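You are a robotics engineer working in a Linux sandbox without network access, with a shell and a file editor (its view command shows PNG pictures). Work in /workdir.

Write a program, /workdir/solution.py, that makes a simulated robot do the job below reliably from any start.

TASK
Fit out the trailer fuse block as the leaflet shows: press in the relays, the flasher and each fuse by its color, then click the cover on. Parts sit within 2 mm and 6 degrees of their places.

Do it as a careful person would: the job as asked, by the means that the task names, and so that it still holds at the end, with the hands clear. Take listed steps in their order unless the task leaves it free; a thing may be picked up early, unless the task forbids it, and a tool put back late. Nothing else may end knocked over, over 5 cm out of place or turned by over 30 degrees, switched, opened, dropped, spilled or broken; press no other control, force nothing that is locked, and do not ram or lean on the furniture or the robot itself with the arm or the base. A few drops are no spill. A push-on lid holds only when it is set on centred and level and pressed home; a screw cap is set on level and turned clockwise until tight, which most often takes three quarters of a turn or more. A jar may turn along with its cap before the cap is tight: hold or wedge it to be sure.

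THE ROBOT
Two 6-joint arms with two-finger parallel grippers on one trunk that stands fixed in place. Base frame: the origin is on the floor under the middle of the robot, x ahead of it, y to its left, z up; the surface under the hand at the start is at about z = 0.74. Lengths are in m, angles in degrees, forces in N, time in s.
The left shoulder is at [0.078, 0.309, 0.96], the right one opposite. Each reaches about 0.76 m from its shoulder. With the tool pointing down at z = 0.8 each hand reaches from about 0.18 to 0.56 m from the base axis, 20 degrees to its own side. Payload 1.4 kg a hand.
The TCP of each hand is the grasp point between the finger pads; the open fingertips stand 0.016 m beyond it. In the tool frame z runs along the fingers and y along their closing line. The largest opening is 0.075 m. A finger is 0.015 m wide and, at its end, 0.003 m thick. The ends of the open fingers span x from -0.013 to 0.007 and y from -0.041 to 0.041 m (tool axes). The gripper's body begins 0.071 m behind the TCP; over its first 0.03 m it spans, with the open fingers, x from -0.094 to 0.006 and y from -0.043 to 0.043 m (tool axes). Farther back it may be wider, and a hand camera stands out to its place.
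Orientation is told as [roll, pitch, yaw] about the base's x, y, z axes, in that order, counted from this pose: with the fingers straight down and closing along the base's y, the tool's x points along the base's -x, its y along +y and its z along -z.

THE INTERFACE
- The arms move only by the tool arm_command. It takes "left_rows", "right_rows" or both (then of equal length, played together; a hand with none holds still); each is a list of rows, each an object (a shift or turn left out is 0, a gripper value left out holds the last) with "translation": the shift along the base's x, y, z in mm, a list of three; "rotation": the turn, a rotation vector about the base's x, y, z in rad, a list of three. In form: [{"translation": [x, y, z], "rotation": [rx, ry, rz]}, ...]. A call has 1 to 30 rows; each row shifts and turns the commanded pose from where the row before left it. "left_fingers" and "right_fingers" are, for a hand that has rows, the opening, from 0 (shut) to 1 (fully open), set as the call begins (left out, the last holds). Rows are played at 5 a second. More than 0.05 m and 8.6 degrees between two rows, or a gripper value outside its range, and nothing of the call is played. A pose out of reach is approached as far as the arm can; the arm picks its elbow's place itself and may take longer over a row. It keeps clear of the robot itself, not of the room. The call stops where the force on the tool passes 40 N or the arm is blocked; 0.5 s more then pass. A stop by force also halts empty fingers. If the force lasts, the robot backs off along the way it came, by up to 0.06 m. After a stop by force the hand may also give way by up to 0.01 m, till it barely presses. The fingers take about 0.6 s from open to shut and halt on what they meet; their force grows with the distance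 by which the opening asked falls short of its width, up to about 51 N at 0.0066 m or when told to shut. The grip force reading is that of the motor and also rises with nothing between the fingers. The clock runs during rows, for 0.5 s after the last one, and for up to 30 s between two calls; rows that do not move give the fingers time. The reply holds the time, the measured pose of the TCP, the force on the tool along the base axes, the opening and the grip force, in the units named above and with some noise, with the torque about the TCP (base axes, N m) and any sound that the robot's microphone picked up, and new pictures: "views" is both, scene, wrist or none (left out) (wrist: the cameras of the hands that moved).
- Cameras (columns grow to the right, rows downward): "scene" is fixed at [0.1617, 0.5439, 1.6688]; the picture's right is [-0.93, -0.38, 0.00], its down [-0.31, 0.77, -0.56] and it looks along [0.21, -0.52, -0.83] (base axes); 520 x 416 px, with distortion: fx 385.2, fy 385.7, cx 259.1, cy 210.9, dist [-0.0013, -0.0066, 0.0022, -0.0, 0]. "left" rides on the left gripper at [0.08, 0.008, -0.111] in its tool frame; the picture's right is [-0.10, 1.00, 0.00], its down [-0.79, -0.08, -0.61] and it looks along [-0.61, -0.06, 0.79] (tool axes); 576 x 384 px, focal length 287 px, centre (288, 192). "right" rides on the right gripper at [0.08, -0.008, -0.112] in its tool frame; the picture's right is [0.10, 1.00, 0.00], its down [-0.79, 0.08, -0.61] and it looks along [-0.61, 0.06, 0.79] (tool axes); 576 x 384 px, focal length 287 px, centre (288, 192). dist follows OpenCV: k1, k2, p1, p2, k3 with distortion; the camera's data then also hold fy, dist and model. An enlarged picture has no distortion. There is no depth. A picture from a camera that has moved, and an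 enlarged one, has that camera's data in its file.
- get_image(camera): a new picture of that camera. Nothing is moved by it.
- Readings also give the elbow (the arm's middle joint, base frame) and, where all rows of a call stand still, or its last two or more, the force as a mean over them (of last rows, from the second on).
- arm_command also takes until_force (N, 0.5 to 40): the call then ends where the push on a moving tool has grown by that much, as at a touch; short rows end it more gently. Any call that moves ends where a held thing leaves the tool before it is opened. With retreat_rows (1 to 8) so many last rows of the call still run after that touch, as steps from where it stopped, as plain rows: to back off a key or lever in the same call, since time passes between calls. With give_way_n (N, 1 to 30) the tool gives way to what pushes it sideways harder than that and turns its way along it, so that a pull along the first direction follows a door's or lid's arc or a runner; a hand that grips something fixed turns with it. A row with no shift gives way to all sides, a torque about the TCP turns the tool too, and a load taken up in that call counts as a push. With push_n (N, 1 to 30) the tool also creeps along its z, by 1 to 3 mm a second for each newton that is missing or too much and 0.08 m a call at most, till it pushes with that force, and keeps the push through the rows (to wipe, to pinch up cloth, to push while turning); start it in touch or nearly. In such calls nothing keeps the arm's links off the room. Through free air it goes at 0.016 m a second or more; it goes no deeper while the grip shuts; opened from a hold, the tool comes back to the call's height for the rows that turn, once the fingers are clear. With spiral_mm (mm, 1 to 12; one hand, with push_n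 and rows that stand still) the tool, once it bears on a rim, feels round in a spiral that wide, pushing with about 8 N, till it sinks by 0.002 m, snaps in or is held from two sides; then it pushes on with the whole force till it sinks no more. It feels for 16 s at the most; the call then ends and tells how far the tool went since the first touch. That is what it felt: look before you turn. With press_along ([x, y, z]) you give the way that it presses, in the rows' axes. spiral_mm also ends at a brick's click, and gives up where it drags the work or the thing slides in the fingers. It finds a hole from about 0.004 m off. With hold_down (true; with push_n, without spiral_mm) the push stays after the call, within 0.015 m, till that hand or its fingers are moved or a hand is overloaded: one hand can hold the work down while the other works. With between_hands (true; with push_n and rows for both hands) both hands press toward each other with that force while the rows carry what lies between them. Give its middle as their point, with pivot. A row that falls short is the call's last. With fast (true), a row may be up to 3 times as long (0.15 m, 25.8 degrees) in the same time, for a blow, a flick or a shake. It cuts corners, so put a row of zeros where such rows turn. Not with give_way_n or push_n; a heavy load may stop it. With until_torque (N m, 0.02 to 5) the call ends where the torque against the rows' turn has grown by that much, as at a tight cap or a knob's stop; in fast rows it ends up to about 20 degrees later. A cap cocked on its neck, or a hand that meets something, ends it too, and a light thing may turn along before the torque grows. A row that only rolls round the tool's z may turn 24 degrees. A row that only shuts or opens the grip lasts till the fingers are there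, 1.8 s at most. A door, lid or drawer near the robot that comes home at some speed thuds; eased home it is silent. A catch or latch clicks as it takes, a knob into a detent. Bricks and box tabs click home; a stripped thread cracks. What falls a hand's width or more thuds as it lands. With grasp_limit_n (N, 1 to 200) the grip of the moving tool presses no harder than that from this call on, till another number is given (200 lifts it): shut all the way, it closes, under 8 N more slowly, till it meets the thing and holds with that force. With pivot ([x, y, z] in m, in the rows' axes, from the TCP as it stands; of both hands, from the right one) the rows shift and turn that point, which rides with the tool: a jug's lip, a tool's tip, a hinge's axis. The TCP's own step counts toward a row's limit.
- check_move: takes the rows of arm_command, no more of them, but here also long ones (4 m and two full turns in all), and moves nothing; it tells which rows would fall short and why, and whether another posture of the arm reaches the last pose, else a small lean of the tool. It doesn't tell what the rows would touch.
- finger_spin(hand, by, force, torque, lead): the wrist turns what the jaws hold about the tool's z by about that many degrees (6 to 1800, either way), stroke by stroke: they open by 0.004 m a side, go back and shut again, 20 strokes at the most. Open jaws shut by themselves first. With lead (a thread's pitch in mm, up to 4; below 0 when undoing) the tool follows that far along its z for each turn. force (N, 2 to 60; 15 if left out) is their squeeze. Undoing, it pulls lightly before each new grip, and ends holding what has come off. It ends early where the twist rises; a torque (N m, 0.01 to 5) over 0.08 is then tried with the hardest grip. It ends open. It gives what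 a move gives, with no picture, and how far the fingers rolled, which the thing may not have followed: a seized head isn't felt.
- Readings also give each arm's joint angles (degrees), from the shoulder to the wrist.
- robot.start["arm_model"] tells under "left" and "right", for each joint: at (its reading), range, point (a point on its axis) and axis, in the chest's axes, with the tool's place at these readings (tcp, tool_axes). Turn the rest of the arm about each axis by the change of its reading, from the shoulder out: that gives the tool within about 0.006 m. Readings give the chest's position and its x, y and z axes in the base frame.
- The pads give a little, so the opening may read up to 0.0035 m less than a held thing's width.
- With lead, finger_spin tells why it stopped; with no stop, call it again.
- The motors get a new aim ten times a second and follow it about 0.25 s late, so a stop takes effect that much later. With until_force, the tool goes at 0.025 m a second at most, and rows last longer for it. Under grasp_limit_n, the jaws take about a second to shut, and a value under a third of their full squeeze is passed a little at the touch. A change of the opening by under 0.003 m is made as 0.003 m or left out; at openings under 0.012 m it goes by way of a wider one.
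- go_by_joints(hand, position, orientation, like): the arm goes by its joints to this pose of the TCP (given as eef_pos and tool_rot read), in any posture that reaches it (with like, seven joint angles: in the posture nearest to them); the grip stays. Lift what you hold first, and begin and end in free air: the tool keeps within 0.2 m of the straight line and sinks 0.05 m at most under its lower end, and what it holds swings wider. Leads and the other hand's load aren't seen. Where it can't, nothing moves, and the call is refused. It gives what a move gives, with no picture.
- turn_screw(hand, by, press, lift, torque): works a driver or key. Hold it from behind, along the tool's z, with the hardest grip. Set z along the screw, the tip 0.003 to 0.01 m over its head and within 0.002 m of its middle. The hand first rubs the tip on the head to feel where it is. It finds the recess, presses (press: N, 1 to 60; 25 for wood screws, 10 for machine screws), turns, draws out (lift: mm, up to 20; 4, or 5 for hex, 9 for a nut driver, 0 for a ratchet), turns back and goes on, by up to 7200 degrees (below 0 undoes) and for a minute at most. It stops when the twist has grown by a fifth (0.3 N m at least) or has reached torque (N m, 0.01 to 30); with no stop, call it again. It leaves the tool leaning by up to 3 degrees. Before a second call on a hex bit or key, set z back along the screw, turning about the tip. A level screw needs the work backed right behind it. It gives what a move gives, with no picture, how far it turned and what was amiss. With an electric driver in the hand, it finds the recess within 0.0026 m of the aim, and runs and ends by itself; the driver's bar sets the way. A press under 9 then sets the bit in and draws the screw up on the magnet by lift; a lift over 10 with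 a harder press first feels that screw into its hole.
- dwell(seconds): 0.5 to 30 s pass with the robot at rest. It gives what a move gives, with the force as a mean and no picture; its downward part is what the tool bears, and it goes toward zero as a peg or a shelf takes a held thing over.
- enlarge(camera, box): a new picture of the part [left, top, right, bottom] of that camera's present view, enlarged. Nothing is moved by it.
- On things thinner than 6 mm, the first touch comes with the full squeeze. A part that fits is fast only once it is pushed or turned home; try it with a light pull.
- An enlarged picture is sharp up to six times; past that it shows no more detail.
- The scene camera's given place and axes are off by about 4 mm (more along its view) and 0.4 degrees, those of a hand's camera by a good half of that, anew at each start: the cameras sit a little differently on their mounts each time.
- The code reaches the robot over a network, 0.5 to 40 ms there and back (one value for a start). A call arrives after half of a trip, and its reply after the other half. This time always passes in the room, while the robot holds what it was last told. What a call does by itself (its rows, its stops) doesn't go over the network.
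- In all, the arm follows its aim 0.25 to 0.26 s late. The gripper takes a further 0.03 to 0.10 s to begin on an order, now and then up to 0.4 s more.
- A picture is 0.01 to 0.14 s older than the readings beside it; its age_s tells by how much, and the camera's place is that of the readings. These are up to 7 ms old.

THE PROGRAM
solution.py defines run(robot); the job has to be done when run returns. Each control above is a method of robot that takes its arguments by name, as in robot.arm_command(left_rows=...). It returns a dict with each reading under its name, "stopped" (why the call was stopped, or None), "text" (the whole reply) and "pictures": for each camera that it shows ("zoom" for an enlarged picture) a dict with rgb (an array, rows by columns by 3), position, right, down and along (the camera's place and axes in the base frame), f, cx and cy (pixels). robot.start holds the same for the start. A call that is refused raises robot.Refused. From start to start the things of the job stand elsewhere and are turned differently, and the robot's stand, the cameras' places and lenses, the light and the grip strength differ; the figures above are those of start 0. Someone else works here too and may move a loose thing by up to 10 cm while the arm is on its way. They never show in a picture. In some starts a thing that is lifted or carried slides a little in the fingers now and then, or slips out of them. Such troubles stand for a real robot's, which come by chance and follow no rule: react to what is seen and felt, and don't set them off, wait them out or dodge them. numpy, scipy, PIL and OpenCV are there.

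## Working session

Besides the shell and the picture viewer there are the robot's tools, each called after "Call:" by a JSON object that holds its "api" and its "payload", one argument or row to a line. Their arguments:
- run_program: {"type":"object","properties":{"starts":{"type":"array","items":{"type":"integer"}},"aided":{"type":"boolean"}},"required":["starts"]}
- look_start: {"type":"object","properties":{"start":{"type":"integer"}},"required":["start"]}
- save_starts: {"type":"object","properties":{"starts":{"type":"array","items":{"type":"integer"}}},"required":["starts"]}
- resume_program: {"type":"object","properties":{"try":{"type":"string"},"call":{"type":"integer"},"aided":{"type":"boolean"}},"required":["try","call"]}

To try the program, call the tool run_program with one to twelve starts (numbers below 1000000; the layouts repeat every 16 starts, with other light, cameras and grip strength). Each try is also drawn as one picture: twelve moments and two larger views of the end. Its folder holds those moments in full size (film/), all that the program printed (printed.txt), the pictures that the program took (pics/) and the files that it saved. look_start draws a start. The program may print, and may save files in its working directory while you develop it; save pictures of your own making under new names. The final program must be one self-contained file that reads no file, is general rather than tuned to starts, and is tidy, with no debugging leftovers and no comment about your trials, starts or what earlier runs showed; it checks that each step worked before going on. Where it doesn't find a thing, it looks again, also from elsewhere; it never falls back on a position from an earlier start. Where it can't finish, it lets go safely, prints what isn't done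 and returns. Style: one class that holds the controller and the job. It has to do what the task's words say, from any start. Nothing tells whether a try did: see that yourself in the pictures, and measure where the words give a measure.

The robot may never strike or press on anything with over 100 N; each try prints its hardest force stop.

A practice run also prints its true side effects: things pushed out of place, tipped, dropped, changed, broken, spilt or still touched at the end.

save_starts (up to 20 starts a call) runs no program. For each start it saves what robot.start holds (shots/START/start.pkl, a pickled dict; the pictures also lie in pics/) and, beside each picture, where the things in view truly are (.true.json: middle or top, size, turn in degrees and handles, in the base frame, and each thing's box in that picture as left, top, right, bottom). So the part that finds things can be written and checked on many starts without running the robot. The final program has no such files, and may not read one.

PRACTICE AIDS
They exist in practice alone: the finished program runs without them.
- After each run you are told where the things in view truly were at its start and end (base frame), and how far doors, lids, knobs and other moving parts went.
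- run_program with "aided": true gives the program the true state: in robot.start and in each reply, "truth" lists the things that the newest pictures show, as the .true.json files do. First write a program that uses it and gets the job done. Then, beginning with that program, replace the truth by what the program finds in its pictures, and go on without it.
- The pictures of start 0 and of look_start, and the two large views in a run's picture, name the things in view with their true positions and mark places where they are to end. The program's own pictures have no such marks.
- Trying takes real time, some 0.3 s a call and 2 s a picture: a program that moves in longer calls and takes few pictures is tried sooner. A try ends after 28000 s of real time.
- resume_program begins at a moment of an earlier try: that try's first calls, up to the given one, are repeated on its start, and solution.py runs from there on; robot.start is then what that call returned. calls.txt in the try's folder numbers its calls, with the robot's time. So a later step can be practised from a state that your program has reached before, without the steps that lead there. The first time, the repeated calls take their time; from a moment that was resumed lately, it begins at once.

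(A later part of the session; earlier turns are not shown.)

```bash
cd /workdir && cat src/m_core.py
```

```text
# ---------------------------------------------------------------- the job

OTHER = {"left": "right", "right": "left"}
REST = {hand: tool_pose((0.29, -0.3 * SIDE[hand], 0.95)) for hand in HANDS}
AWAY = {hand: tool_pose((0.24, -0.46 * SIDE[hand], 0.96), -40 * SIDE[hand]) for hand in HANDS}
USUAL_POSTURE = np.array([25, 35, 95, 50, 90, 25.0])
FUSE_SLOTS = ("yellow", "green", "red", "orange", "blue", "purple")     # from left to right
CONVINCING = 0.33                                                       # the rating from which a fit is believed
BLOCKED = 0.008                                                         # a hand that stays so far short has met something
STAGING = 9                                                             # the cost of setting a part down on its way
PUSHES = ((10, 0), (13, 0), (16, 0), (19, 0), (19, 4), (19, -8), (22, 11), (22, -14), (25, 7))      # N, degrees
TRIES = ((0, 0), (0, 0), (1.2, 0), (-1.2, 0), (2.4, 0), (-2.4, 0))      # mm aside and degrees round the seat's axis
FLASHER_TRIES = TRIES[:4] + ((0, 24), (0, -24))
ROCKING = (7, 12, 4, -4, -12, -12, -4, 4, 12, 12, 4, -4, -12, -12, -4, 0, 0)     # degrees
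COVER_PUSHES = [(force, 0) for force in range(10, 32, 3)]
Setback = InterruptedError


def need(done, failure):
    if not done:
        raise Setback(failure)


def parts_list():
    """The parts in the leaflet's order, each with its seat in the block's frame."""
    rows = [("left relay", RELAY, None, RELAY_ROW, RELAY_SPACING), ("right relay", RELAY, None, RELAY_ROW, -RELAY_SPACING),
            ("flasher", FLASHER, None, RELAY_ROW, 0)]
    rows += [(f"{colour} fuse", FUSE, colour, FUSE_ROW, (2.5 - FUSE_SLOTS.index(colour)) * FUSE_PITCH)
             for colour in ("red", "green", "yellow", "purple", "blue", "orange")]
    return [SimpleNamespace(name=name, shape=shape, colour=colour, seat=shift(x * MM, y * MM), pose=None, last_seen=None,
                            seated=False, daring=0.0, failed_offers=[], misses=np.zeros(len(shape.grasps.costs)))
            for name, shape, colour, x, y in rows + [("cover", COVER, None, 0.8, 0)]]


FILLING = solids([(material, np.array(corners) + part.seat[:3, 3] / MM)
                  for part in parts_list()[:-1] for material, corners in part.shape.pieces[:2]], spacing=3)


class FuseBlockJob:
    """Controller and job. Poses are 4 x 4 matrices in the base frame, corrected by the calibration."""

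    def __init__(self, robot):
        self.robot = robot
        self.readings = {}
        self.arms = {hand: SimpleNamespace(
            motors=None, aim=None, trend=np.zeros(6), friction=np.array([FRICTION, FRICTION]),
            offsets=np.zeros(6), base=np.zeros(3), mount=nominal_mount(hand), fingertips=None, white=np.full(3, 150.0),
            load=None, grasp=None, held=None, taken=None, width=None, attempts=0)
            for hand in HANDS}
        self.play, self.snapped = PLAY, False
        self.block = self.leaflet = None
        self.sightings, self.racks, self.parts = [], [], parts_list()
        self.note(robot.start)

    # ------------------------------------------------------------ readings

    def note(self, reply):
        self.readings.update(reply)
        self.snapped |= any("heard" in line and ("snap" in line or "click" in line)
                            for line in reply.get("text", "").splitlines())
        if "heard" in reply.get("text", ""): self.trace([l for l in reply["text"].splitlines() if "heard" in l])  # trace
        for hand, arm in self.arms.items():
            turned = Rotation.from_euler("xyz", self.readings[f"{hand}_tool_rot"], degrees=True).as_matrix()
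            motors = inverse(hand, pose(turned, self.readings[f"{hand}_eef_pos"]) @ DOWN)
            told = np.delete(self.readings[f"{hand}_joint angles"], 2)
            motors = np.where(abs(motors - told) < 0.3, (motors + told) / 2, told)
            if arm.motors is not None:
                moved = motors - arm.motors
                arm.trend = np.clip(arm.trend + np.where(abs(moved) > 0.09, moved / 0.125, 0), -1, 1)
            arm.motors = motors
        return reply

    def links(self, hand):
        arm = self.arms[hand]
        sag, side = give(hand, arm.motors, arm.trend)
        return arm.motors + arm.offsets + sag + self.play * side

    def pose_at(self, hand, links):
        return shift(*self.arms[hand].base) @ forward(hand, links)

    def solve(self, hand, poses):
        return inverse(hand, shift(*-self.arms[hand].base) @ poses)

    def tool(self, hand):
        return self.pose_at(hand, self.links(hand))

    def gap(self, hand):
        return self.readings[f"{hand}_finger_gap"]

    def force(self, hand):
        return np.array(self.readings[f"{hand}_wrist_force"])

    def look(self, hand, point=None, zoom=1.0):
        """A picture from a hand's camera, enlarged about a point if zoom is over 1."""
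        arm, other = self.arms[hand], self.arms[OTHER[hand]]
        for _ in range(4):
            before = arm.motors
            if zoom > 1:
                wide = SimpleNamespace(camera=self.tool(hand) @ arm.mount, f=FOCAL, centre=PICTURE / 2)
                size = (PICTURE / zoom).astype(int)
                corner = np.clip(project(wide, point) - size / 2, 0, PICTURE - size).astype(int)
                reply = self.robot.enlarge(camera=hand, box=[int(v) for v in (*corner, *(corner + size))])
            else:
                reply = self.robot.get_image(camera=hand)
            picture = self.note(reply)["pictures"]["zoom" if zoom > 1 else hand]
            if abs(arm.motors - before).max() < 0.5:
                break
            self.trace("still moving", (arm.motors - before).round(2))
        tools = {h: self.tool(h) for h in HANDS}
        if other.load and not arm.load:
            tools[OTHER[hand]] = other.load.pose @ inv(other.held)
        screens = [(tools[h] @ shift(y=side * self.gap(h) / 2), FINGERS[side]) for h in HANDS for side in (-1, 1)]
        return SimpleNamespace(hand=hand, tool=tools[hand], camera=tools[hand] @ arm.mount, motors=arm.motors,
                               trend=arm.trend, white=arm.white, tops=[], rgb=picture["rgb"], f=picture["f"],
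                               centre=np.array([picture["cx"], picture["cy"]]) - 0.5,
                               screens=screens + [(T, GRIPPER) for T in tools.values()])

    # ------------------------------------------------------------ motion

    def motors_for(self, hand, links, trend=0.0):
        sag, side = give(hand, links, trend)
        return links - self.arms[hand].offsets - sag - self.play * side

    def lead(self, hand, links, way):
        """How far the aims have to be ahead of the joints to keep them turning this way (-1 to 1)."""
        return way * (np.where(way > 0, *self.arms[hand].friction[::-1]) + DRAG * abs(weight_on(hand, links)))

    def anchor(self, hand):
        """Sets the arm's aim to where it stands, so that the aim is known."""
        arm = self.arms[hand]
        motors = np.clip(arm.motors, LOWEST, HIGHEST)
        T = forward(hand, motors)
        angles = Rotation.from_matrix((T @ DOWN)[:3, :3]).as_euler("xyz", degrees=True)
        self.note(self.robot.go_by_joints(hand=hand, position=T[:3, 3].tolist(), orientation=angles.tolist()))
        arm.aim = motors

    def send(self, hand, aims, opening=None, **options):
        """Plays joint aims, one to a row. False if the arm was stopped or fell short; both arms then lose their aims."""
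        arm = self.arms[hand]
        if arm.aim is None:
            self.anchor(hand)
        if opening is not None:
            options[f"{hand}_fingers"] = float(np.clip(opening / WIDEST, 0, 1))
        aims = np.clip(aims, LOWEST + 0.3, HIGHEST - 0.3)
        rows, last = [], forward(hand, arm.aim)
        for T in (forward(hand, aim) for aim in aims):
            move, turning = T[:3, 3] - last[:3, 3], rotvec(T[:3, :3] @ last[:3, :3].T)
            pieces = int(max(np.linalg.norm(move) / 0.049, np.linalg.norm(turning) / np.radians(8.5))) + 1
            rows += [{"translation": (move / pieces / MM).tolist(), "rotation": (turning / pieces).tolist()}] * pieces
            last = T
        for first in range(0, len(rows), 30):
            try:
                reply = self.note(self.robot.arm_command(**{f"{hand}_rows": rows[first:first + 30]}, **options))
            except self.robot.Refused as refusal:
                reply = {"stopped": refusal, "text": ""}
            options.pop(f"{hand}_fingers", None)
            if reply["stopped"] or "short" in reply["text"]:
                self.trace("stopped", hand, reply["stopped"], [l for l in reply["text"].split("\n") if "short" in l])
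                arm.aim = self.arms[OTHER[hand]].aim = None
                return False
        arm.aim = aims[-1]
        return True

    def follow(self, hand, path, **options):
        """Leads the links along a path of joint angles, each aim ahead of its joint by the friction."""
        arm = self.arms[hand]
        last, trend, aims = self.links(hand), arm.trend, []
        final = path[-1] - np.vstack([last, path])[-2]
        fast = int(abs(final).max() > 4)
        for links in [*path[:-1], *(path[-1] - np.outer((0.4, 0.12, 0) if fast else (0,), final))]:
            way = np.clip((links - last) / 0.04, -1, 1)
            trend = np.clip(trend + (links - last) / 0.125, -1, 1)
            aims.append(self.motors_for(hand, links, trend) + self.lead(hand, links, way))
            last = links
        return self.send(hand, aims + aims[-1:] * fast, **options)

    def line(self, hand, start, goal, pace=0.03, turning=7.0):
        """Joint angles along a straight way, a row's worth apart."""
        count = int(max(np.linalg.norm(goal[:3, 3] - start[:3, 3]) / pace, angle_between(start, goal) / turning)) + 1
        return self.solve(hand, np.array([between(start, goal, (k + 1) / count) for k in range(count)]))

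    def swing(self, hand, start, goal):
        """Joint angles along the way on which all joints turn evenly."""
        first, last = self.solve(hand, start), self.solve(hand, goal)
        fine = np.linspace(first, last, 13)
        poses = [forward(hand, q) for q in fine]
        count = max(max(np.linalg.norm(a[:3, 3] - b[:3, 3]) / 0.042, angle_between(a, b) / 7.5)
                    for a, b in zip(poses, poses[1:])) * 12
        return np.linspace(first, last, int(max(count, abs(last - first).max() / 12)) + 2)[1:]

    def glide(self, hand, goal, pace=0.02, **options):
        path = self.line(hand, self.tool(hand), goal, pace)
        return not np.isnan(path).any() and self.follow(hand, path, **options)

    def nudge(self, hand, goal, free=True):
        """One small step to a pose. In free air, what the joints fall short by tells their friction."""
        arm = self.arms[hand]
        if arm.aim is None:
            self.anchor(hand)
        wanted = self.solve(hand, goal) - self.links(hand)
        if np.isnan(wanted).any():
            return False
        way = np.sign(wanted) * (abs(wanted) > 0.07)
        slack = self.play * (way - arm.trend) * abs(way) * [1, 0, 0, 0, 0.5, 1]
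        lead = self.lead(hand, arm.motors, way)
        aim = np.where(way != 0, arm.motors + wanted + slack + lead, arm.aim)
        if not self.send(hand, [aim]):
            return False
        self.trace("  nudge", hand, wanted.round(2), "left", (self.solve(hand, goal) - self.links(hand)).round(2),
                   "lag", (aim - arm.motors).round(2))
        for j in np.flatnonzero(way * free):
            friction = arm.friction[int(way[j] > 0)]
            friction[j] = np.clip(friction[j] + 0.45 * way[j] * (aim - arm.motors - lead)[j], FRICTION[j] - 0.8, FRICTION[j] + 1.2)
        return True

    def close_in(self, hand, goal, back, distance, tolerance, tries, free=True):
        """Nudges the fingers' ends to a distance from a pose, along back. Gives how far aside and short they stay."""
        aside = short = np.inf
        for _ in range(tries):
            if not self.nudge(hand, shift(*back * distance) @ goal, free):
                return np.inf, np.inf
            miss = at(self.tool(hand), TIP) - at(goal, TIP) - back * distance
            aside, short = np.linalg.norm(np.cross(miss, back)), miss @ back
            self.trace("approach", hand, round(distance, 3), (miss / MM).round(1))
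            if aside < tolerance and (distance or abs(short) < tolerance):
                break
        return aside, short

    def travel(self, hand, goal, opening=None, beside=False):
        """Goes to a pose by the lowest way that keeps clear of the bench. The other arm makes room, unless beside."""
        other, start, ends = OTHER[hand], self.tool(hand), np.array([self.links(hand), self.solve(hand, goal)])
        balls, boxes = self.loaded_hand(hand, max(self.gap(hand), opening or 0)), [CLUTTER] + self.obstacles()
        if joint_room(ends[1]) < 0:
            return False

        def apart(path):
            there = self.arm_balls(other, self.links(other), self.loaded_hand(other, self.gap(other)))
            return min(ball_distance(self.arm_balls(hand, q, balls), there) for q in path)

        def room_on(path):
            room = clearances(hand, np.array([self.pose_at(hand, q) for q in path]), balls, boxes).min(0)
            return np.r_[room, apart(path) - 0.008 if beside else 1]

        needed, ways = np.minimum(0.022, room_on(ends) - 0.002), []
        raised = [[shift(z=max(0, level - T[2, 3])) @ T for T in (start, goal)] for level in (0.85, 0.89, 0.94, 1.0)]
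        homeward = [[raised[k][0], via[hand], raised[k][1]] for via in (REST, AWAY) for k in (0, 2)]
        bowed = [[shift(*bow) @ self.pose_at(hand, ends[0] + (ends[1] - ends[0]) * t)] for t in (0.7, 0.4)
                 for bow in itertools.product((0, -0.05, 0.05), (-0.07 * SIDE[hand], 0), (0.06, 0))]
        for stops in [[]] + raised + homeward + bowed:
            stops = [start] + [T for T in stops if joint_room(self.solve(hand, T)) > 1] + [goal]
            path = np.vstack([self.swing(hand, a, b) for a, b in zip(stops, stops[1:]) if not np.allclose(a, b)]
                             or ends[1:])
            room = room_on(np.vstack([path, (path + np.vstack([ends[0], path[:-1]])) / 2]))
            ways.append(((room - needed).min(), (room >= np.minimum(needed, 0.006)).all(), path))
            if ways[-1][0] >= 0 or (len(ways) > 8 and any(way[1] for way in ways)):
                break
        spare, passable, path = max(ways, key=lambda way: (way[1], way[0]))
        self.trace("travel", hand, goal[:3, 3].round(3), "ways", len(ways), "rows", len(path), "spare %.3f %.3f" % (spare, needed.min()), passable)
        if passable and not beside and apart(path) < 0.05:
            self.travel(other, AWAY[other], beside=True)
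            passable = apart(path) > min(0.02, apart(ends[:1]) - 0.002)
        return passable and self.follow(hand, path, opening=opening)

    def loaded_hand(self, hand, gap):
        arm = self.arms[hand]
        return np.vstack([hand_balls(gap)] + ([moved(arm.held, part_balls(arm.load.shape))] if arm.load else []))

    def arm_balls(self, hand, links, balls):
        """Balls in the base frame that fill the arm's links, and then the hand's."""
        return moved(shift(*self.arms[hand].base), np.vstack([link_balls(hand, links), moved(forward(hand, links), balls)]))

    # ------------------------------------------------------------ calibration

    def sight_block(self, view, span=0.04):
        """Finds the block in a view and keeps the sighting for the calibration."""
        fit = find_block(view, inv(view.camera) @ self.block, span)
        if fit:
            sag, side = give(view.hand, view.motors, view.trend)
            self.sightings.append(SimpleNamespace(hand=view.hand, fit=fit, links=view.motors + sag, side=side))
            self.calibrate()
        return fit

    def calibrate(self):
        """Fits the block's place, the backlash, the arms' errors and the cameras' mounts to all sightings."""
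        slop = np.diag(np.r_[[0.7 * MM] * 3, [np.radians(0.15)] * 3] ** 2)
        whiten = [np.linalg.inv(np.linalg.cholesky(slop + s.fit.spread)) for s in self.sightings]
        per_arm = np.r_[0.4, 0.5, 0.5, 4, 4, 4, np.array([3, 4, 3, 1.7, 1.7, 3.5]) * MM, [np.radians(0.25)] * 3]
        doubt = np.r_[0.2, 0.2, 0.5 * MM, 5, 1, [0.4] * 6, per_arm, per_arm]
        usual = np.r_[self.block[:2, 3], TABLE_Z + BLOCK_HEIGHT, np.zeros(len(doubt) - 3)]

        def unpack(x):
            arms = {}
            for hand, y in zip(HANDS, x[11:].reshape(2, -1)):
                drift = (forward(hand, USUAL_POSTURE + y[:6]) - forward(hand, USUAL_POSTURE))[:3, 3]
                arms[hand] = y[:6], y[6:9] - drift, nominal_mount(hand) @ twist(y[9:])
            return shift(*x[:3]) @ turn("z", x[3]), PLAY * np.exp(x[4] + x[5:11]), arms

        def misfit(x):
            block, play, arms = unpack(x)
            out = [(x - usual) / doubt]
            for s, W in zip(self.sightings, whiten):
                offsets, base, mount = arms[s.hand]
                camera = shift(*base) @ forward(s.hand, s.links + offsets + play * s.side) @ mount
                miss = W @ untwist(inv(camera @ s.fit.pose) @ block)
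                out.append(miss / (1 + (miss / 3) ** 2) ** 0.25)
            for hand, arm in self.arms.items():
                if arm.fingertips is not None:
                    tips = at(inv(arms[hand][2]), FINGERTIPS)
                    out.append((tips[:, :2] / tips[:, 2:] - arm.fingertips).ravel() / 0.001)
            return np.concatenate(out)

        x = least_squares(misfit, usual, x_scale=np.minimum(doubt, np.r_[0.01, 0.01, doubt[2:]]), max_nfev=12).x
        self.block, self.play, arms = unpack(x)
        for hand, arm in self.arms.items():
            arm.offsets, arm.base, arm.mount = arms[hand]
        self.trace("calibrated", x[:4], "rms %.2f" % misfit(x)[len(x):].std(), self.play.round(2), *[(y[:6].round(1), (y[6:12] / MM).round(1)) for y in x[11:].reshape(2, -1)])

    def view_pose(self, hand, target, distance, yaw, lean, side=0.0, row=100):
        """The tool's pose from which its camera sees the target at this distance, in this picture row."""
        T = turn("z", yaw) @ turn("x", side) @ tool_pose((0, 0, 0), 0, lean)
        ray = unit(np.array([0, (row - 192) / 287, 1]))
        return shift(*(target - at(T @ self.arms[hand].mount, ray * distance))) @ T

    def trace(self, *words):
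        pass
```

```bash
cd /workdir && cat src/q_act.py src/r_run.py
```

```text
    # ------------------------------------------------------------ taking and giving

    def sight(self, hand, part, doubt, reach):
        """Corrects the pose of a part that the hand is about to take. False if the picture doesn't show it there."""
        view = self.look_for(hand, part, at(part.pose, part.shape.middle), reach)
        fit = track(view, part, part.pose, with_roll(part.shape, in_frame(part.pose, doubt)), reach)
        self.trace("sight", part.name, hand, fit and (round(fit.rating, 2), mm(inv(part.pose) @ fit.pose)))
        if reach > 0.01 and not self.holder(part):
            middle = at(part.pose, part.shape.middle)
            fresh = recognise(view, part, middle, reach)
            self.trace("  fresh", fresh and (round(fresh.rating, 2), mm(inv(part.pose) @ fresh.pose)))
            fit = fresh if fresh and (not fit or fresh.rating > fit.rating + 0.06) else fit
        view.fit = fit  # trace
        if not fit or fit.rating < 0.8 * CONVINCING:
            return False
        part.pose = min(twins(part.shape, fit.pose), key=lambda twin: angle_between(twin, part.pose))
        return True

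    def sight_shift(self, hand, point, rise, most):
        """The shift along the camera's ray, of limited length, that raises a point by so much."""
        ray = unit(point - (self.tool(hand) @ self.arms[hand].mount)[:3, 3])
        return shift(*ray * np.clip(rise / ray[2], -most, most))

    def holder(self, part):
        return next((hand for hand, arm in self.arms.items() if arm.load is part), None)

    def holds(self, hand):
        """Whether the fingers stand as far apart as they should on the hand's load."""
        return -0.0045 < self.gap(hand) - self.arms[hand].width < 0.0015

    def reach_round(self, hand, part, k, back):
        """From just off the part, leads the open fingers to its sides, against the direction back.

        Where the picture puts the part too deep and the fingers meet the top under it, the touch is believed."""
        grasp, margin = part.shape.grasps.poses[k], (self.gap(hand) - part.shape.grasps.widths[k]) / 2
        entry = ((at(part.pose, part.shape.hull) - at(part.pose @ grasp, TIP)) @ back).max() + 0.003
        if not (self.glide(hand, shift(*back * (entry + 0.012)) @ part.pose @ grasp)
                and self.sight(hand, part, doubt_of(2.5, 1.5), 0.005)):
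            return False
        for _ in range(3):
            self.close_in(hand, part.pose @ grasp, back, entry + 0.006, 0, 1)
            if self.close_in(hand, part.pose @ grasp, back, entry, 0.002, 2)[1] > BLOCKED:
                return False
            self.sight(hand, part, doubt_of(1.5, 0.7), 0.004)
            if abs(at(inv(shift(*back * entry) @ part.pose @ grasp) @ self.tool(hand), TIP)[1]) < 0.7 * margin:
                break
        for distance in np.linspace(entry, 0, int(entry / 0.007) + 2)[1:-1]:
            if self.close_in(hand, part.pose @ grasp, back, distance, 0.002, 2, distance > 0.003)[1] > BLOCKED:
                return False
        for _ in range(2):
            aside, short = self.close_in(hand, part.pose @ grasp, back, 0, 0.0017, 3, free=False)
            sunk = min(short, (settled(part.shape, part.pose, self.tops()) - part.pose)[2, 3])
            if sunk < 0.002 or aside > 0.004 or self.holder(part):
                break
            part.pose = self.sight_shift(hand, part.pose[:3, 3], sunk, 0.008) @ part.pose
        return aside < 0.004 and -0.004 < short < 0.004 + min(part.misses[k], 3) * MM * (not self.holder(part))

    def take(self, hand, part, k, back):
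        """Closes in on the part against the direction back and grips it. False if that fails."""
        arm, grasps = self.arms[hand], part.shape.grasps
        if not self.reach_round(hand, part, k, back):
            return False
        held, opening = inv(self.tool(hand)) @ part.pose, self.gap(hand)
        arm.width = grasps.widths[k]
        self.send(hand, [arm.motors] * 3, 0)
        self.trace("shut", hand, self.gap(hand), "off", mm(held @ grasps.poses[k]))
        if not self.holds(hand):
            self.send(hand, [arm.motors] * 2, opening)
            return False
        arm.load, arm.held, arm.attempts = part, squared_up(part.shape, held), 0
        arm.taken, arm.grasp, part.daring = arm.held, k, 0.0
        return True

    def let_go(self, hand, opening, back):
        """Opens the fingers where they stand and draws them off along a direction."""
        arm = self.arms[hand]
        self.send(hand, [arm.motors])
        self.send(hand, [arm.motors] * 2, opening)
        arm.load = None
        self.withdraw(hand, back)

    def withdraw(self, hand, back, distance=HOVER):
        goal = shift(*back * distance) @ self.tool(hand)
        self.nudge(hand, between(self.tool(hand), goal, 0.006 / distance), free=False)
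        return self.glide(hand, goal, 0.012)

    def check_hold(self, hand, block=None):
        """Makes sure that the load is still in the fingers, and sees how it sits there."""
        arm, part, tool = self.arms[hand], self.arms[hand].load, self.tool(hand)
        part.last_seen = tool @ arm.held
        if self.gap(hand) < arm.width - 0.0045:
            arm.load = part.pose = None
            raise Setback("it slipped out of the fingers")
        shape, expected = part.shape, tool @ arm.taken
        view = self.look_for(hand, part, at(tool @ arm.held, shape.middle), 0.008, block)
        fit, slid = (track(view, part, expected, with_roll(shape, in_frame(arm.taken, doubt)), reach) for doubt, reach in (
            (doubt_of((1.5, 0.5, 1.5), (0.7, 2, 0.7)), 0.003), (doubt_of((5, 0.6, 5), (1, 8, 1)), 0.007 if block is None else 0.006)))
        self.trace("hold", hand, *[f and (round(f.rating, 2), mm(inv(tool) @ f.pose @ inv(arm.taken) @ shift(*TIP) ) ) for f in (fit, slid)])
        if slid and slid.rating > max(CONVINCING, fit.rating + 0.08 if fit else 0):
            arm.taken, fit = inv(tool) @ slid.pose, slid
        view.fit = fit  # trace
        if fit and fit.rating > 0.6 * CONVINCING:
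            arm.held = inv(tool) @ fit.pose

    def lift(self, hand, part, opening):
        """Lifts the gripped part. If it is wedged, rocks it under the pull, and lets go before the fingers slip off."""
        arm, start = self.arms[hand], self.tool(hand)

        def rise():
            return at(self.tool(hand), TIP)[2] - at(start, TIP)[2]

        self.withdraw(hand, UP)
        first, lying = rise(), start @ arm.held
        rocking = self.solve(hand, np.array([shift(z=HOVER) @ lying @ turn("x", angle) @ inv(arm.held) for angle in ROCKING]))
        for _ in range(0 if np.isnan(rocking).any() else 8):
            self.trace("rise", round(rise(), 4), self.force(hand), self.gap(hand))
            if rise() > min(0.6 * HOVER, first + 0.007) or not self.follow(hand, rocking):
                break
        if rise() > 0.6 * HOVER:
            return
        self.let_go(hand, opening, way_out(start))
        raise Setback("it is wedged fast")

    def has_room(self, hand, part, T):
        """Whether the hand, as open as it is, can just get to this pose round the part."""
        room = clearances(hand, T[None], hand_balls(self.gap(hand)), [TABLE] + self.obstacles(but=part))[0]
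        return joint_room(self.solve(hand, T)) > 1 and room[0] > 0 and room[1:].min() > -0.0025 - part.daring

    def pick(self, part):
        """Takes a resting part with the hand and the grasp that suit it best. What fails is shunned from then on."""
        grasps = part.shape.grasps
        for _ in range(4):
            planned = part.pose = settled(part.shape, part.pose, self.tops())
            cost, hand, k, opening = self.plan_pick(part)
            self.trace("plan", part.name, round(cost, 1), hand, k, grasps.names[k], opening)
            if not np.isfinite(cost):
                part.pose, part.daring = None, min(part.daring + 0.002, 0.008)
                raise Setback("no grasp reaches it")
            if not self.travel(hand, hovering(planned @ grasps.poses[k]), opening):
                shun(part, k)
                raise Setback("the way to it is barred")
            if not self.sight(hand, part, doubt_of((8, 8, 4), (2, 2, 6)), 0.02):
                shun(part, k, 0.5)
                part.pose = None
                self.examine(part, at(planned, part.shape.middle))
                raise Setback("it isn't where it was seen")
            place = settled(part.shape, part.pose, self.tops())
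            if (angle_between(planned, place) < 10 and np.linalg.norm((planned - place)[:3, 3]) < 0.015
                    and self.has_room(hand, part, place @ grasps.poses[k])):
                back = way_out(place @ grasps.poses[k])
                if self.take(hand, part, k, back):
                    return self.lift(hand, part, opening)
                shun(part, k)
                self.withdraw(hand, back)
                raise Setback("the grasp missed")
            shun(part, k, 0.3)
        raise Setback("the pictures don't agree on how it lies")

    def hand_over(self, part, offer, k):
        """The left hand holds the part out, and the right one takes it by its head."""
        left, grasps = self.arms["left"], part.shape.grasps
        part.failed_offers.append(offer)
        need(self.travel("left", offer), "the left hand didn't get to the meeting")
        self.check_hold("left")
        planned = part.pose = self.tool("left") @ left.held
        back, start = planned[:3, 2], planned @ grasps.poses[k]
        part.misses[k] += 0.5
        need(self.travel("right", shift(*back * 2 * HOVER) @ start, grasps.widths[k] + 0.012, beside=True),
             "the right hand didn't get to the meeting")
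        seen = self.glide("right", shift(*back * HOVER) @ start) and self.sight("right", part, doubt_of(6, 2.5), 0.015)
        spin = yaw_of(inv(planned) @ part.pose)
        if seen and abs(spin) > 12:
            left.held = left.taken = left.held @ turn("z", spin if part.shape is FLASHER else 90 * round(spin / 90))
        elif seen and self.take("right", part, k, back):
            part.misses[k] -= 0.5
            part.failed_offers.pop()
            return self.let_go("left", left.width + 0.014, -self.tool("left")[:3, 2])
        self.glide("right", shift(*back * 2 * HOVER) @ start)
        raise Setback("the right hand couldn't take it")

    def set_down(self, hand, part, place, opening):
        """Lays the part on the bench, to take it anew."""
        arm = self.arms[hand]
        need(self.travel(hand, shift(z=HOVER) @ place @ inv(arm.held)), "the way to the free place is barred")
        self.check_hold(hand)
        goal = place @ inv(arm.held)
        self.glide(hand, shift(z=0.016) @ goal, 0.012)
        for height in np.arange(0.01, -0.013, -0.003):
            self.nudge(hand, shift(z=height) @ goal, free=height > 0.005)
            above = at(self.tool(hand), TIP)[2] - at(goal, TIP)[2]
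            self.trace("lower", round(height, 3), round(above, 4))
            if above - height > 0.0035 and height < 0:
                break
        part.pose = part.last_seen = place
        self.let_go(hand, opening, way_out(goal))

    # ------------------------------------------------------------ pressing in

    def block_by_marks(self, view, block):
        """The block's pose from its labels and its open slots, or None."""
        arm, fits = self.arms["right"], []
        view.screens += [(block @ one.seat, planes) for one in self.parts if one.seated for planes in one.shape.planes[:2]]
        view.screens += [(view.tool @ arm.held, planes) for planes in (arm.load.shape.planes if arm.load else ())]
        for x, y in ((0, 0), (5, 0), (-5, 0), (0, 5), (0, -5), (10, 0), (-10, 0)):
            guess = block @ shift(x * MM, y * MM)
            visible = unhidden(view, at(guess, MARKS.points))
            fit = fit_block(view, inv(view.camera) @ guess, visible=visible, tilt=0.012) if visible.sum() > 30 else None
            if (fit and fit.support > 0.45 * visible.sum()
                    and abs((inv(self.block) @ view.camera @ fit.pose)[1, 3]) < FUSE_PITCH * MM / 2):
                fits.append(fit)
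                if fit.support > 0.8 * visible.sum():
                    break
        fit = max(fits, key=lambda one: one.support, default=None)
        self.trace("marks", len(fits), fit and (fit.support, fit.slots), visible.sum())
        return fit and view.camera @ fit.pose

    def block_by_filling(self, view, block):
        """The block's pose from the outlines of all its parts, or None."""
        arm = self.arms["right"]
        view.screens += [(view.tool @ arm.held, COVER.planes[1])] if arm.load else []
        starts = [match_outline(view, FILLING, [block], 0.015)[0][1], block]
        fits = [fit_shape(view, FILLING, start, doubt_of(8, 0.8), block, (3, 2, 1.5, 1)) for start in starts]
        fit = max(filter(None, fits), key=lambda one: one.hits.mean(), default=None)
        self.trace("filling", fit and (len(fit.hits), fit.hits.mean().round(2)))
        view.shape, view.fit = FILLING, fit  # trace
        return fit.pose if fit and len(fit.hits) > 100 and fit.hits.mean() > 0.3 else None

    def sight_seat(self, part, block):
        """The block's pose from a close picture round the part's seat; the former one if that shows too little."""
        if part.shape is COVER:
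            seen = self.block_by_filling(self.look("right", block[:3, 3], 1.25), block)
        else:
            seen = self.block_by_marks(self.look("right", at(block, part.seat[:3, 3] * [0.5, 0.85, 1] + [-0.02, 0, 0]), 1.7), block)
        self.trace("seat", seen is not None and mm(inv(block @ part.seat) @ seen @ part.seat))
        return block if seen is None else seen

    def over_seat(self, seat, height):
        """The tool's pose that puts the load's lowest point this high over the seat, with no needless turn."""
        arm, tool = self.arms["right"], self.tool("right")
        pins = arm.load.shape.pins
        ideal = seat @ shift(z=pins + height) @ inv(arm.held)
        if angle_between(tool, ideal) > (0.5 if arm.load.shape is COVER else 1.5):
            return ideal
        return shift(*at(seat, [0, 0, height]) - at(tool @ arm.held, [0, 0, -pins])) @ tool

    def pins_over(self, seat):
        """Where the middle of the load's lowest points is, in the seat's frame."""
        arm = self.arms["right"]
        return at(inv(seat) @ self.tool("right") @ arm.held, [0, 0, -arm.load.shape.pins])

    def push(self, force, wiggle=0.0):
        """Presses the right hand's load, or its fingers, straight down with about this force. True if a snap is heard.

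        A wiggle turns the load by so many degrees in the way in which it most easily sits askew in the fingers."""
        arm, tool = self.arms["right"], forward("right", self.arms["right"].motors)
        shape = arm.load and arm.load.shape
        J = jacobian("right", arm.motors, at(tool @ arm.held, [0, 0, -shape.pins]) if shape else at(tool, TIP))
        turning = np.linalg.solve(J, np.r_[0, 0, 0, wiggle * (UP if shape is FLASHER else tool[:3, 1])])
        way = np.degrees(np.linalg.solve(J, [0, 0, -MM, 0, 0, 0])) + turning
        lead = self.lead("right", arm.motors, np.clip(way / 0.01, -1, 1))
        self.send("right", [arm.motors + np.degrees(-J[2] * force / STIFFNESS) + turning + lead] * 2)
        self.trace("push", force, wiggle, self.force("right"), self.gap("right"), self.snapped)
        return self.snapped

    def enter(self, part, spin, block, offset):
        """Leads the pins into their slots. Gives the block's pose and whether they went in."""
        arm = self.arms["right"]
        for _ in range(3):
            for heights in ((0.014,), (0.009, 0.005), (0.002,)):
                block = self.sight_seat(part, block) if heights[0] < 0.01 else block
                seat = shift(*offset) @ block @ part.seat @ spin
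                for height in heights:
                    self.nudge("right", self.over_seat(seat, height))
                    self.trace("  pins", height, (self.pins_over(seat) / MM).round(1))
            if (abs(self.pins_over(seat)[:2]) < (0.003 if part.shape is FUSE else 0.002, 0.0018)).all():
                break
        for height in (-0.001, -0.004):
            self.nudge("right", self.over_seat(seat, height), free=False)
            self.trace("  pins", height, (self.pins_over(seat) / MM).round(1))
        if self.push(4) or self.push(7):
            return block, True
        block = self.sight_seat(part, block)
        self.check_hold("right", block)
        pins = self.pins_over(block @ part.seat @ spin)
        self.trace("entered?", (pins / MM).round(1))
        if pins[2] > -0.002:
            T = self.tool("right") @ arm.held
            T = self.sight_shift("right", at(T, [0, 0, -part.shape.pins]), -pins[2], 0.002) @ T
            arm.held = arm.taken = inv(self.tool("right")) @ T
        return block, pins[2] < -0.002

    def grip_higher(self, opening, least):
        """Leaves the load in its slots and grips it higher up, if the fingers end too near to its underside."""
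        arm = self.arms["right"]
        over = at(inv(arm.held), TIP_ENDS)[:, 2].min()
        self.trace("over", round(over, 4))
        if over > least:
            return
        tool = self.tool("right")
        self.send("right", [arm.motors])
        self.send("right", [arm.motors] * 2, opening)
        self.close_in("right", shift(z=least + 0.004 - over) @ tool, UP, 0, 0.0017, 3, free=False)
        arm.held = arm.taken = squared_up(arm.load.shape, inv(self.tool("right")) @ tool @ arm.held)
        self.send("right", [arm.motors] * 3, 0)
        self.check_hold("right")

    def press_in(self, part, spin, opening):
        """Carries the part to its seat and presses it home."""
        arm, block = self.arms["right"], self.block
        hover, pushes = (0.06, COVER_PUSHES) if part.shape is COVER else (0.035, PUSHES)
        need(self.travel("right", self.over_seat(block @ part.seat @ spin, hover)), "the way to the block is barred")
        block = self.sight_seat(part, block)
        self.check_hold("right", block)
        for height in np.arange(hover - 0.008, 0.018, -0.007):
            self.nudge("right", self.over_seat(block @ part.seat @ spin, height))
        self.snapped, least = False, 0.003
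        for offset, roll in FLASHER_TRIES if part.shape is FLASHER else TRIES:
            aside = self.tool("right")[:3, 0] * [MM, MM, 0] * offset
            block, entered = self.enter(part, spin @ turn("z", roll), block, aside)
            if entered:
                self.grip_higher(opening, least)
                force, least = next((force for force, wiggle in pushes if self.push(force, wiggle)), None), 0.006
                if force:
                    self.push(min(force + 3, 31))
                    part.pose, part.seated = self.block @ part.seat, True
                    self.let_go("right", opening, UP)
                    return self.check_seated(part, block)
            self.send("right", [arm.motors])
            self.glide("right", shift(z=0.02 - self.pins_over(block @ part.seat @ spin)[2]) @ self.tool("right"), 0.005)
            self.check_hold("right", block)
        raise Setback("it doesn't go in")

    def tamp(self, head):
        """Presses on this point of a part's head with the shut fingers."""
        arm, tool = self.arms["right"], self.tool("right")
        ends = at(tool, TIP_ENDS)
        goal = shift(*head - np.average(ends, 0, np.exp((head[2] - ends[:, 2]) / MM))) @ tool
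        if (self.glide("right", shift(z=0.015) @ goal, 0.012, opening=0)
                and self.close_in("right", goal, UP, 0.007, 0.0015, 3)[0] < 0.003):
            for distance in (0.003, 0):
                self.close_in("right", goal, UP, distance, 0.002, 2, free=False)
            for force in (3, 8, 13, 17):
                if arm.aim is not None:
                    self.push(force)
            self.send("right", [arm.motors])
        self.withdraw("right", UP)
        self.send("right", [arm.motors] * 2, WIDEST)

    def check_seated(self, part, block):
        """Looks whether the part sits home and level, and presses on it if not. One that stays proud is taken again."""
        for last in (False, True):
            tool = self.tool("right")
            self.travel("right", shift(*unit(tool[:3, 0] * [1, 1, 0]) * 0.03) @ tool)
            block = self.sight_seat(part, block)
            seat = block @ part.seat
            view = self.look_for("right", part, at(seat, part.shape.middle), 0.008, block)
            fit = track(view, part, seat, doubt_of((0.7, 0.7, 4), (2, 3, 2)), 0.006)
            view.fit = fit  # trace
            self.trace("seated?", part.name, fit and (round(fit.rating, 2), mm(inv(seat) @ fit.pose)))
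            if not fit or fit.rating < CONVINCING:
                return
            level, proud = (inv(seat) @ fit.pose)[2, 2:]
            if proud < 0.003 if last else proud < 0.0018 and level > np.cos(np.radians(4)):
                return
            if not last:
                self.tamp(at(fit.pose, [0, 0, part.shape.corners[:, 2].max()]))
        part.pose, part.seated = self.block @ inv(block) @ fit.pose, False
        raise Setback("it stands proud of its seat")

    # ------------------------------------------------------------ the whole job

    def step(self, part):
        """Takes the part one step nearer to its seat, from wherever it is."""
        hand = self.holder(part)
        if hand is None:
            if part.pose is None:
                self.search(part)
            return self.pick(part)
        self.check_hold(hand)
        arm, meeting = self.arms[hand], (np.inf,)
        if hand == "right":
            spins = np.array(twins(part.shape, np.eye(4)))
            costs, openings = self.stance_costs(hand, part, self.block @ part.seat @ spins @ inv(arm.held),
                                                np.full(len(spins), arm.width))
            self.trace("seating", costs.round(1), openings)
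            if costs.min() < np.inf and arm.held[2, 2] < -0.45 and arm.attempts < 2:
                arm.attempts += 1
                return self.press_in(part, spins[costs.argmin()], openings[costs.argmin()])
        elif part.shape is not COVER and arm.attempts < 4:
            meeting = self.plan_meeting(part, arm.held, arm.width, self.seat_costs(part), self.giving_poses(part))
            self.trace("meeting", round(meeting[0], 1), meeting[2] is not None and (part.shape.grasps.names[meeting[2]], mm(meeting[1] @ DOWN)))
        if meeting[0] > STAGING:
            cost, *staging = self.plan_staging(hand, part, arm.held, arm.width, self.router(part))
            self.trace("staging", cost, staging[0] is not None and mm(staging[0]))
            if cost + STAGING - 4 <= meeting[0]:
                shun(part, arm.grasp, 0.3 if np.isfinite(cost) else 2)
                return self.set_down(hand, part, *(staging if np.isfinite(cost) else self.plan_laying(hand, part)))
        arm.attempts += 1
        self.hand_over(part, *meeting[1:])

    def fit(self, part):
        """Goes on until the part is seated. After many setbacks, the whole bench is looked at anew."""
        setbacks = 0
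        for attempt in range(30):
            if setbacks >= 6 and not self.holder(part):
                setbacks = 0
                self.learn_bench(skew=10 * (-1) ** attempt)
            try:
                self.step(part)
            except (Setback, ValueError) as setback:
                setbacks += 1
                print(f"{part.name}: {setback}")
                self.trace("SETBACK", part.name, setback)
            if part.seated:
                return
        raise LookupError(f"the {part.name} could not be fitted")

    def get_ready(self):
        """Finds the block, calibrates both arms on it and surveys the bench."""
        self.follow("left", self.swing("left", self.tool("left"), REST["left"]), opening=WIDEST)
        if not self.find_the_block():
            raise LookupError("the fuse block is nowhere to be seen")
        for hand in ("right", "left"):
            if not self.learn_arm(hand):
                raise LookupError(f"the {hand} hand's camera doesn't show the block well enough")
        self.learn_bench()

    def clear_hands(self):
        """Lays down what a hand still holds, and takes both hands off the bench."""
        for hand, arm in self.arms.items():
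            if arm.load:
                with contextlib.suppress(Setback, ValueError):
                    self.set_down(hand, arm.load, *self.plan_laying(hand, arm.load))
            if self.block is not None:
                self.travel(hand, REST[hand])

    def run(self):
        try:
            self.get_ready()
            for part in self.parts:
                self.fit(part)
        except (LookupError, ValueError, self.robot.Refused) as failure:
            print(f"Stopped: {failure}.")
        self.clear_hands()
        missing = [part.name for part in self.parts if not part.seated]
        print(f"Not fitted: {', '.join(missing)}." if missing else "All parts are pressed in and the cover is on.")
```

```bash
cd /workdir && cp final_solution.py /tmp/before.py && cat ed.py && for n in 409 487 666 741 748 761 799 896 913 914 930 944 948 950 963 1385 1483 1494 1513 1523 1540 1559 1637 1651 1680 1719; do echo "--$n"; sed -n "$((n-1)),$((n+1))p" final_solution.py; done
```

```text
def sub(f,a,b,n=1):
    f='/workdir/src/'+f+'.py'; s=open(f).read(); assert s.count(a)>=1,(f,a); assert n==0 or s.count(a)==1,('many',f,a); open(f,'w').write(s.replace(a,b))
def span(f,a,b,new):
    """replaces from the start of a up to the start of b"""
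    f='/workdir/src/'+f+'.py'; s=open(f).read(); i=s.index(a); k=s.index(b,i) if b else len(s); open(f,'w').write(s[:i]+new+s[k:])
--409
    joints = chain(hand, q)[1]
    return np.array([(*(a + (b - a) * t), 0.05) for a, b in zip(joints[1:4], joints[2:5]) for t in (0.25, 0.5, 0.75, 1)])

--487
                count = int(np.linalg.norm(b - a) / (spacing * MM) + 0.3)
                rows += [np.r_[a + (b - a) * (k + 0.5) / count, unit(b - a), first, second, index] for k in range(count)]
    rows, corners = np.array(rows), np.vstack([corners for _, corners in pieces]) * MM
--666
RACK_SIZES = ((0.048, 0.25, RACK_HEIGHT), (0.046, 0.19, RACK_HEIGHT))
CHART = np.mgrid[-0.3:0.2:CELL, -0.54:0.54:CELL, 0:1].transpose(1, 2, 3, 0)[:, :, 0] + [0, 0, RACK_HEIGHT - BLOCK_HEIGHT]

--741
    if part.shape is FUSE:
        return has_hue(seen.hue, seen.saturation, part.colour, 0.45) & (seen.value > (0.75 if part.colour == "orange" else 0.3))
    if part.shape is FLASHER:
--748
    around = cv2.morphologyEx(seen.value, cv2.MORPH_CLOSE, np.ones((int(0.05 / CELL) | 1,) * 2))
    return np.clip((0.65 - (seen.value + 0.03) / (around + 0.03)) / 0.3, 0, 1) * (seen.saturation < 0.4) * (seen.value < 0.65)

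--761
    signs = merged(charts, [signs_of(part, seen) for seen in charts]) * np.where(taken, 0.25, 1)
    score = blurred(signs, 0.04 if part.shape is COVER else 0.009) * np.clip(bench / 0.5, 0.2, 1) ** (part.shape is not COVER)
    top = (score > 0.025) & (score == cv2.dilate(score, disc(0.045))) & (abs(CHART[..., 0] + 0.05) < 0.2)
--799
    lying = [turn("x", 90) @ turn("z", spin) for spin in spins] * (shape is not COVER)
    return lying + [np.eye(4)] * (shape is RELAY or shape is COVER) + [turn("x", 180)] * (shape is RELAY or shape is FLASHER)

--896
    for top in [TABLE] + [one for one in view.tops if beside_box(one, point) < reach]:
        rests += [(resting(shape, T, top.top), top, top is TABLE and steady(shape, T) and (T[2, 2] < 0.5 or shape is COVER))
                  for T in attitudes(shape)]
--913
        matches = match_outline(view, shape, [place @ turn("z", yaw) @ rest for yaw in yaws], reach)
        matches = ((score, along_ray(view, shape, T, height)) for score, T in sorted(matches, key=lambda match: -match[0]))
        found[usual] += itertools.islice(((score, T) for score, T in matches if may_carry(top, at(T, shape.middle), view.tops)
--914
        matches = ((score, along_ray(view, shape, T, height)) for score, T in sorted(matches, key=lambda match: -match[0]))
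        found[usual] += itertools.islice(((score, T) for score, T in matches if may_carry(top, at(T, shape.middle), view.tops)
                                          and looks_like(view, part, T)), 3)
--930
    guesses = [shift(*cover.last_seen[:2, 3])
               @ resting(COVER, turn("z", yaw_of(cover.last_seen) + yaw) @ turn("x", roll) @ turn("y", pitch), TABLE_Z + lift)
               for yaw, roll, pitch, lift in itertools.product(range(-15, 16, 5), range(-21, 22, 7), range(-20, 21, 10),
--944
    steps = np.arange(-2, 2.1, 0.5) if variances[2] > np.radians(2.5) ** 2 else [0]
    tilts = [shift(*shape.middle) @ pose(rot(axes[:, 2] * np.sqrt(variances[2]) * k)) @ shift(*-shape.middle) for k in steps]
    matches = sorted(match_outline(view, shape, [T @ tilt for tilt in tilts], reach), key=lambda match: -match[0])
--948
    fit = best_fit(view, part, [(start, T, doubt) for start in starts + [T]])
    angles = (90, 180, 270) if shape is RELAY else [*range(-75, -10, 15), *range(15, 91, 15)] if shape is FLASHER else ()
    spins = [turn("z", angle) for angle in angles if reach > 0.006]
--950
    spins = [turn("z", angle) for angle in angles if reach > 0.006]
    spun = best_fit(view, part, [((fit.pose if fit else starts[0]) @ spin, T @ spin, in_frame(spin, doubt)) for spin in spins])
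    return spun if spun and (not fit or spun.rating > fit.rating + 0.04) else fit
--963
def grasp(spin, lean, beyond, height, tilt):
    """The tool's pose in a part's frame. With no lean it comes from the head; at -90 from a side, camera to the head."""
    return (turn("z", spin) @ shift(beyond * MM, 0, height * MM) @ turn("y", -lean) @ turn("x", tilt) @ DOWN
--1385
        if cover.pose is None and cover.last_seen is not None and cover is not but:
            lying.append(box(shift(*cover.last_seen[:2, 3], TABLE_Z) @ turn("z", yaw_of(cover.last_seen)), (0.14, 0.24, 0.26)))
        return self.fixtures() + self.racks + lying
--1483
            part.pose = None
        self.racks = find_racks(merged(charts, [np.where(seen.wood, 1, -0.5 * seen.bare) for seen in charts]), self.block)
        votes = sum(leaflet_votes(view, self.block) for view in views)
--1494
            if part.shape is COVER and near is not None:
                fits = [recognise_fallen(view, part) for view in views if unhidden(view, near[None] * [1, 1, 0] + 0.8 * UP)[0]]
                fit = max(filter(None, fits), key=lambda one: one.rating, default=None)
--1513
        """The hand and its pose that look down on the target most steeply, the present pose if that will do."""
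        choices = np.array(list(itertools.product(distance + np.arange(4) * 0.05, range(-90, 91, 15), range(-25, 36, 12))))
        best = (np.inf, None, None)
--1523
            view = SimpleNamespace(camera=now @ arm.mount, f=FOCAL, centre=PICTURE / 2)
            ok = (joint_room(self.solve(hand, poses)) > 5) & (arm.load is None) & past_stand(target + way, target - 0.03)
            ok[-1] &= well_placed(project(view, target + np.array([[-1, -1, 0], [-1, 1, 0], [1, -1, 0], [1, 1, 0]])
--1540
            view.screens += [(block @ one.seat if one.seated else one.pose, body_of(one.shape))
                             for one in self.parts if one is not part and one.pose is not None and one.shape is not COVER]
        return view
--1559
            return beside_box(block_box(self.block), point) < 0.03
        return any(np.linalg.norm((point - at(one.pose, one.shape.middle))[:2]) < (0.012 if one.shape is FUSE else 0.024)
                   for one in self.parts if one is not part and one.pose is not None and one.shape is not COVER)
--1637
        costs += 14 * np.maximum(self.block[0, 3] - 0.09 - poses[:, 0, 3], 0)       # near the edge, a slip is a loss
        costs += sum(3 * np.exp(-(((poses - failed) * [1, 1, 1, 10]) ** 2).sum((1, 2))) for failed in part.failed_offers)
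        ok = costs < 2.5
--1651
            apart = min(ball_distance(giver, coming),
                        ball_distance(np.vstack([giver, leaving]), moved(grasps.poses[k], hand_balls(grasps.widths[k]))))
            if seat_costs[k] > best[0] or apart < 2 * MM:
--1680
                    if k not in meetings:
                        meetings[k] = self.plan_meeting(part, inv(grasps.poses[k]), grasps.widths[k], seat_costs, offers)[0]
                    best = min(best, (costs[k] + meetings[k], "left", k, openings[k]))
--1719
                 for yaw in range(0, 360, 30) for lean in (0, 20, 40) for roll in (0, -35, 35)]
        places = np.array([shift(*point) @ rest for point in self.free_places(part) for rest in rests]).reshape(-1, 4, 4)
        costs, openings = self.stance_costs(hand, part, shift(z=2 * MM) @ places @ inv(arm.held),
```

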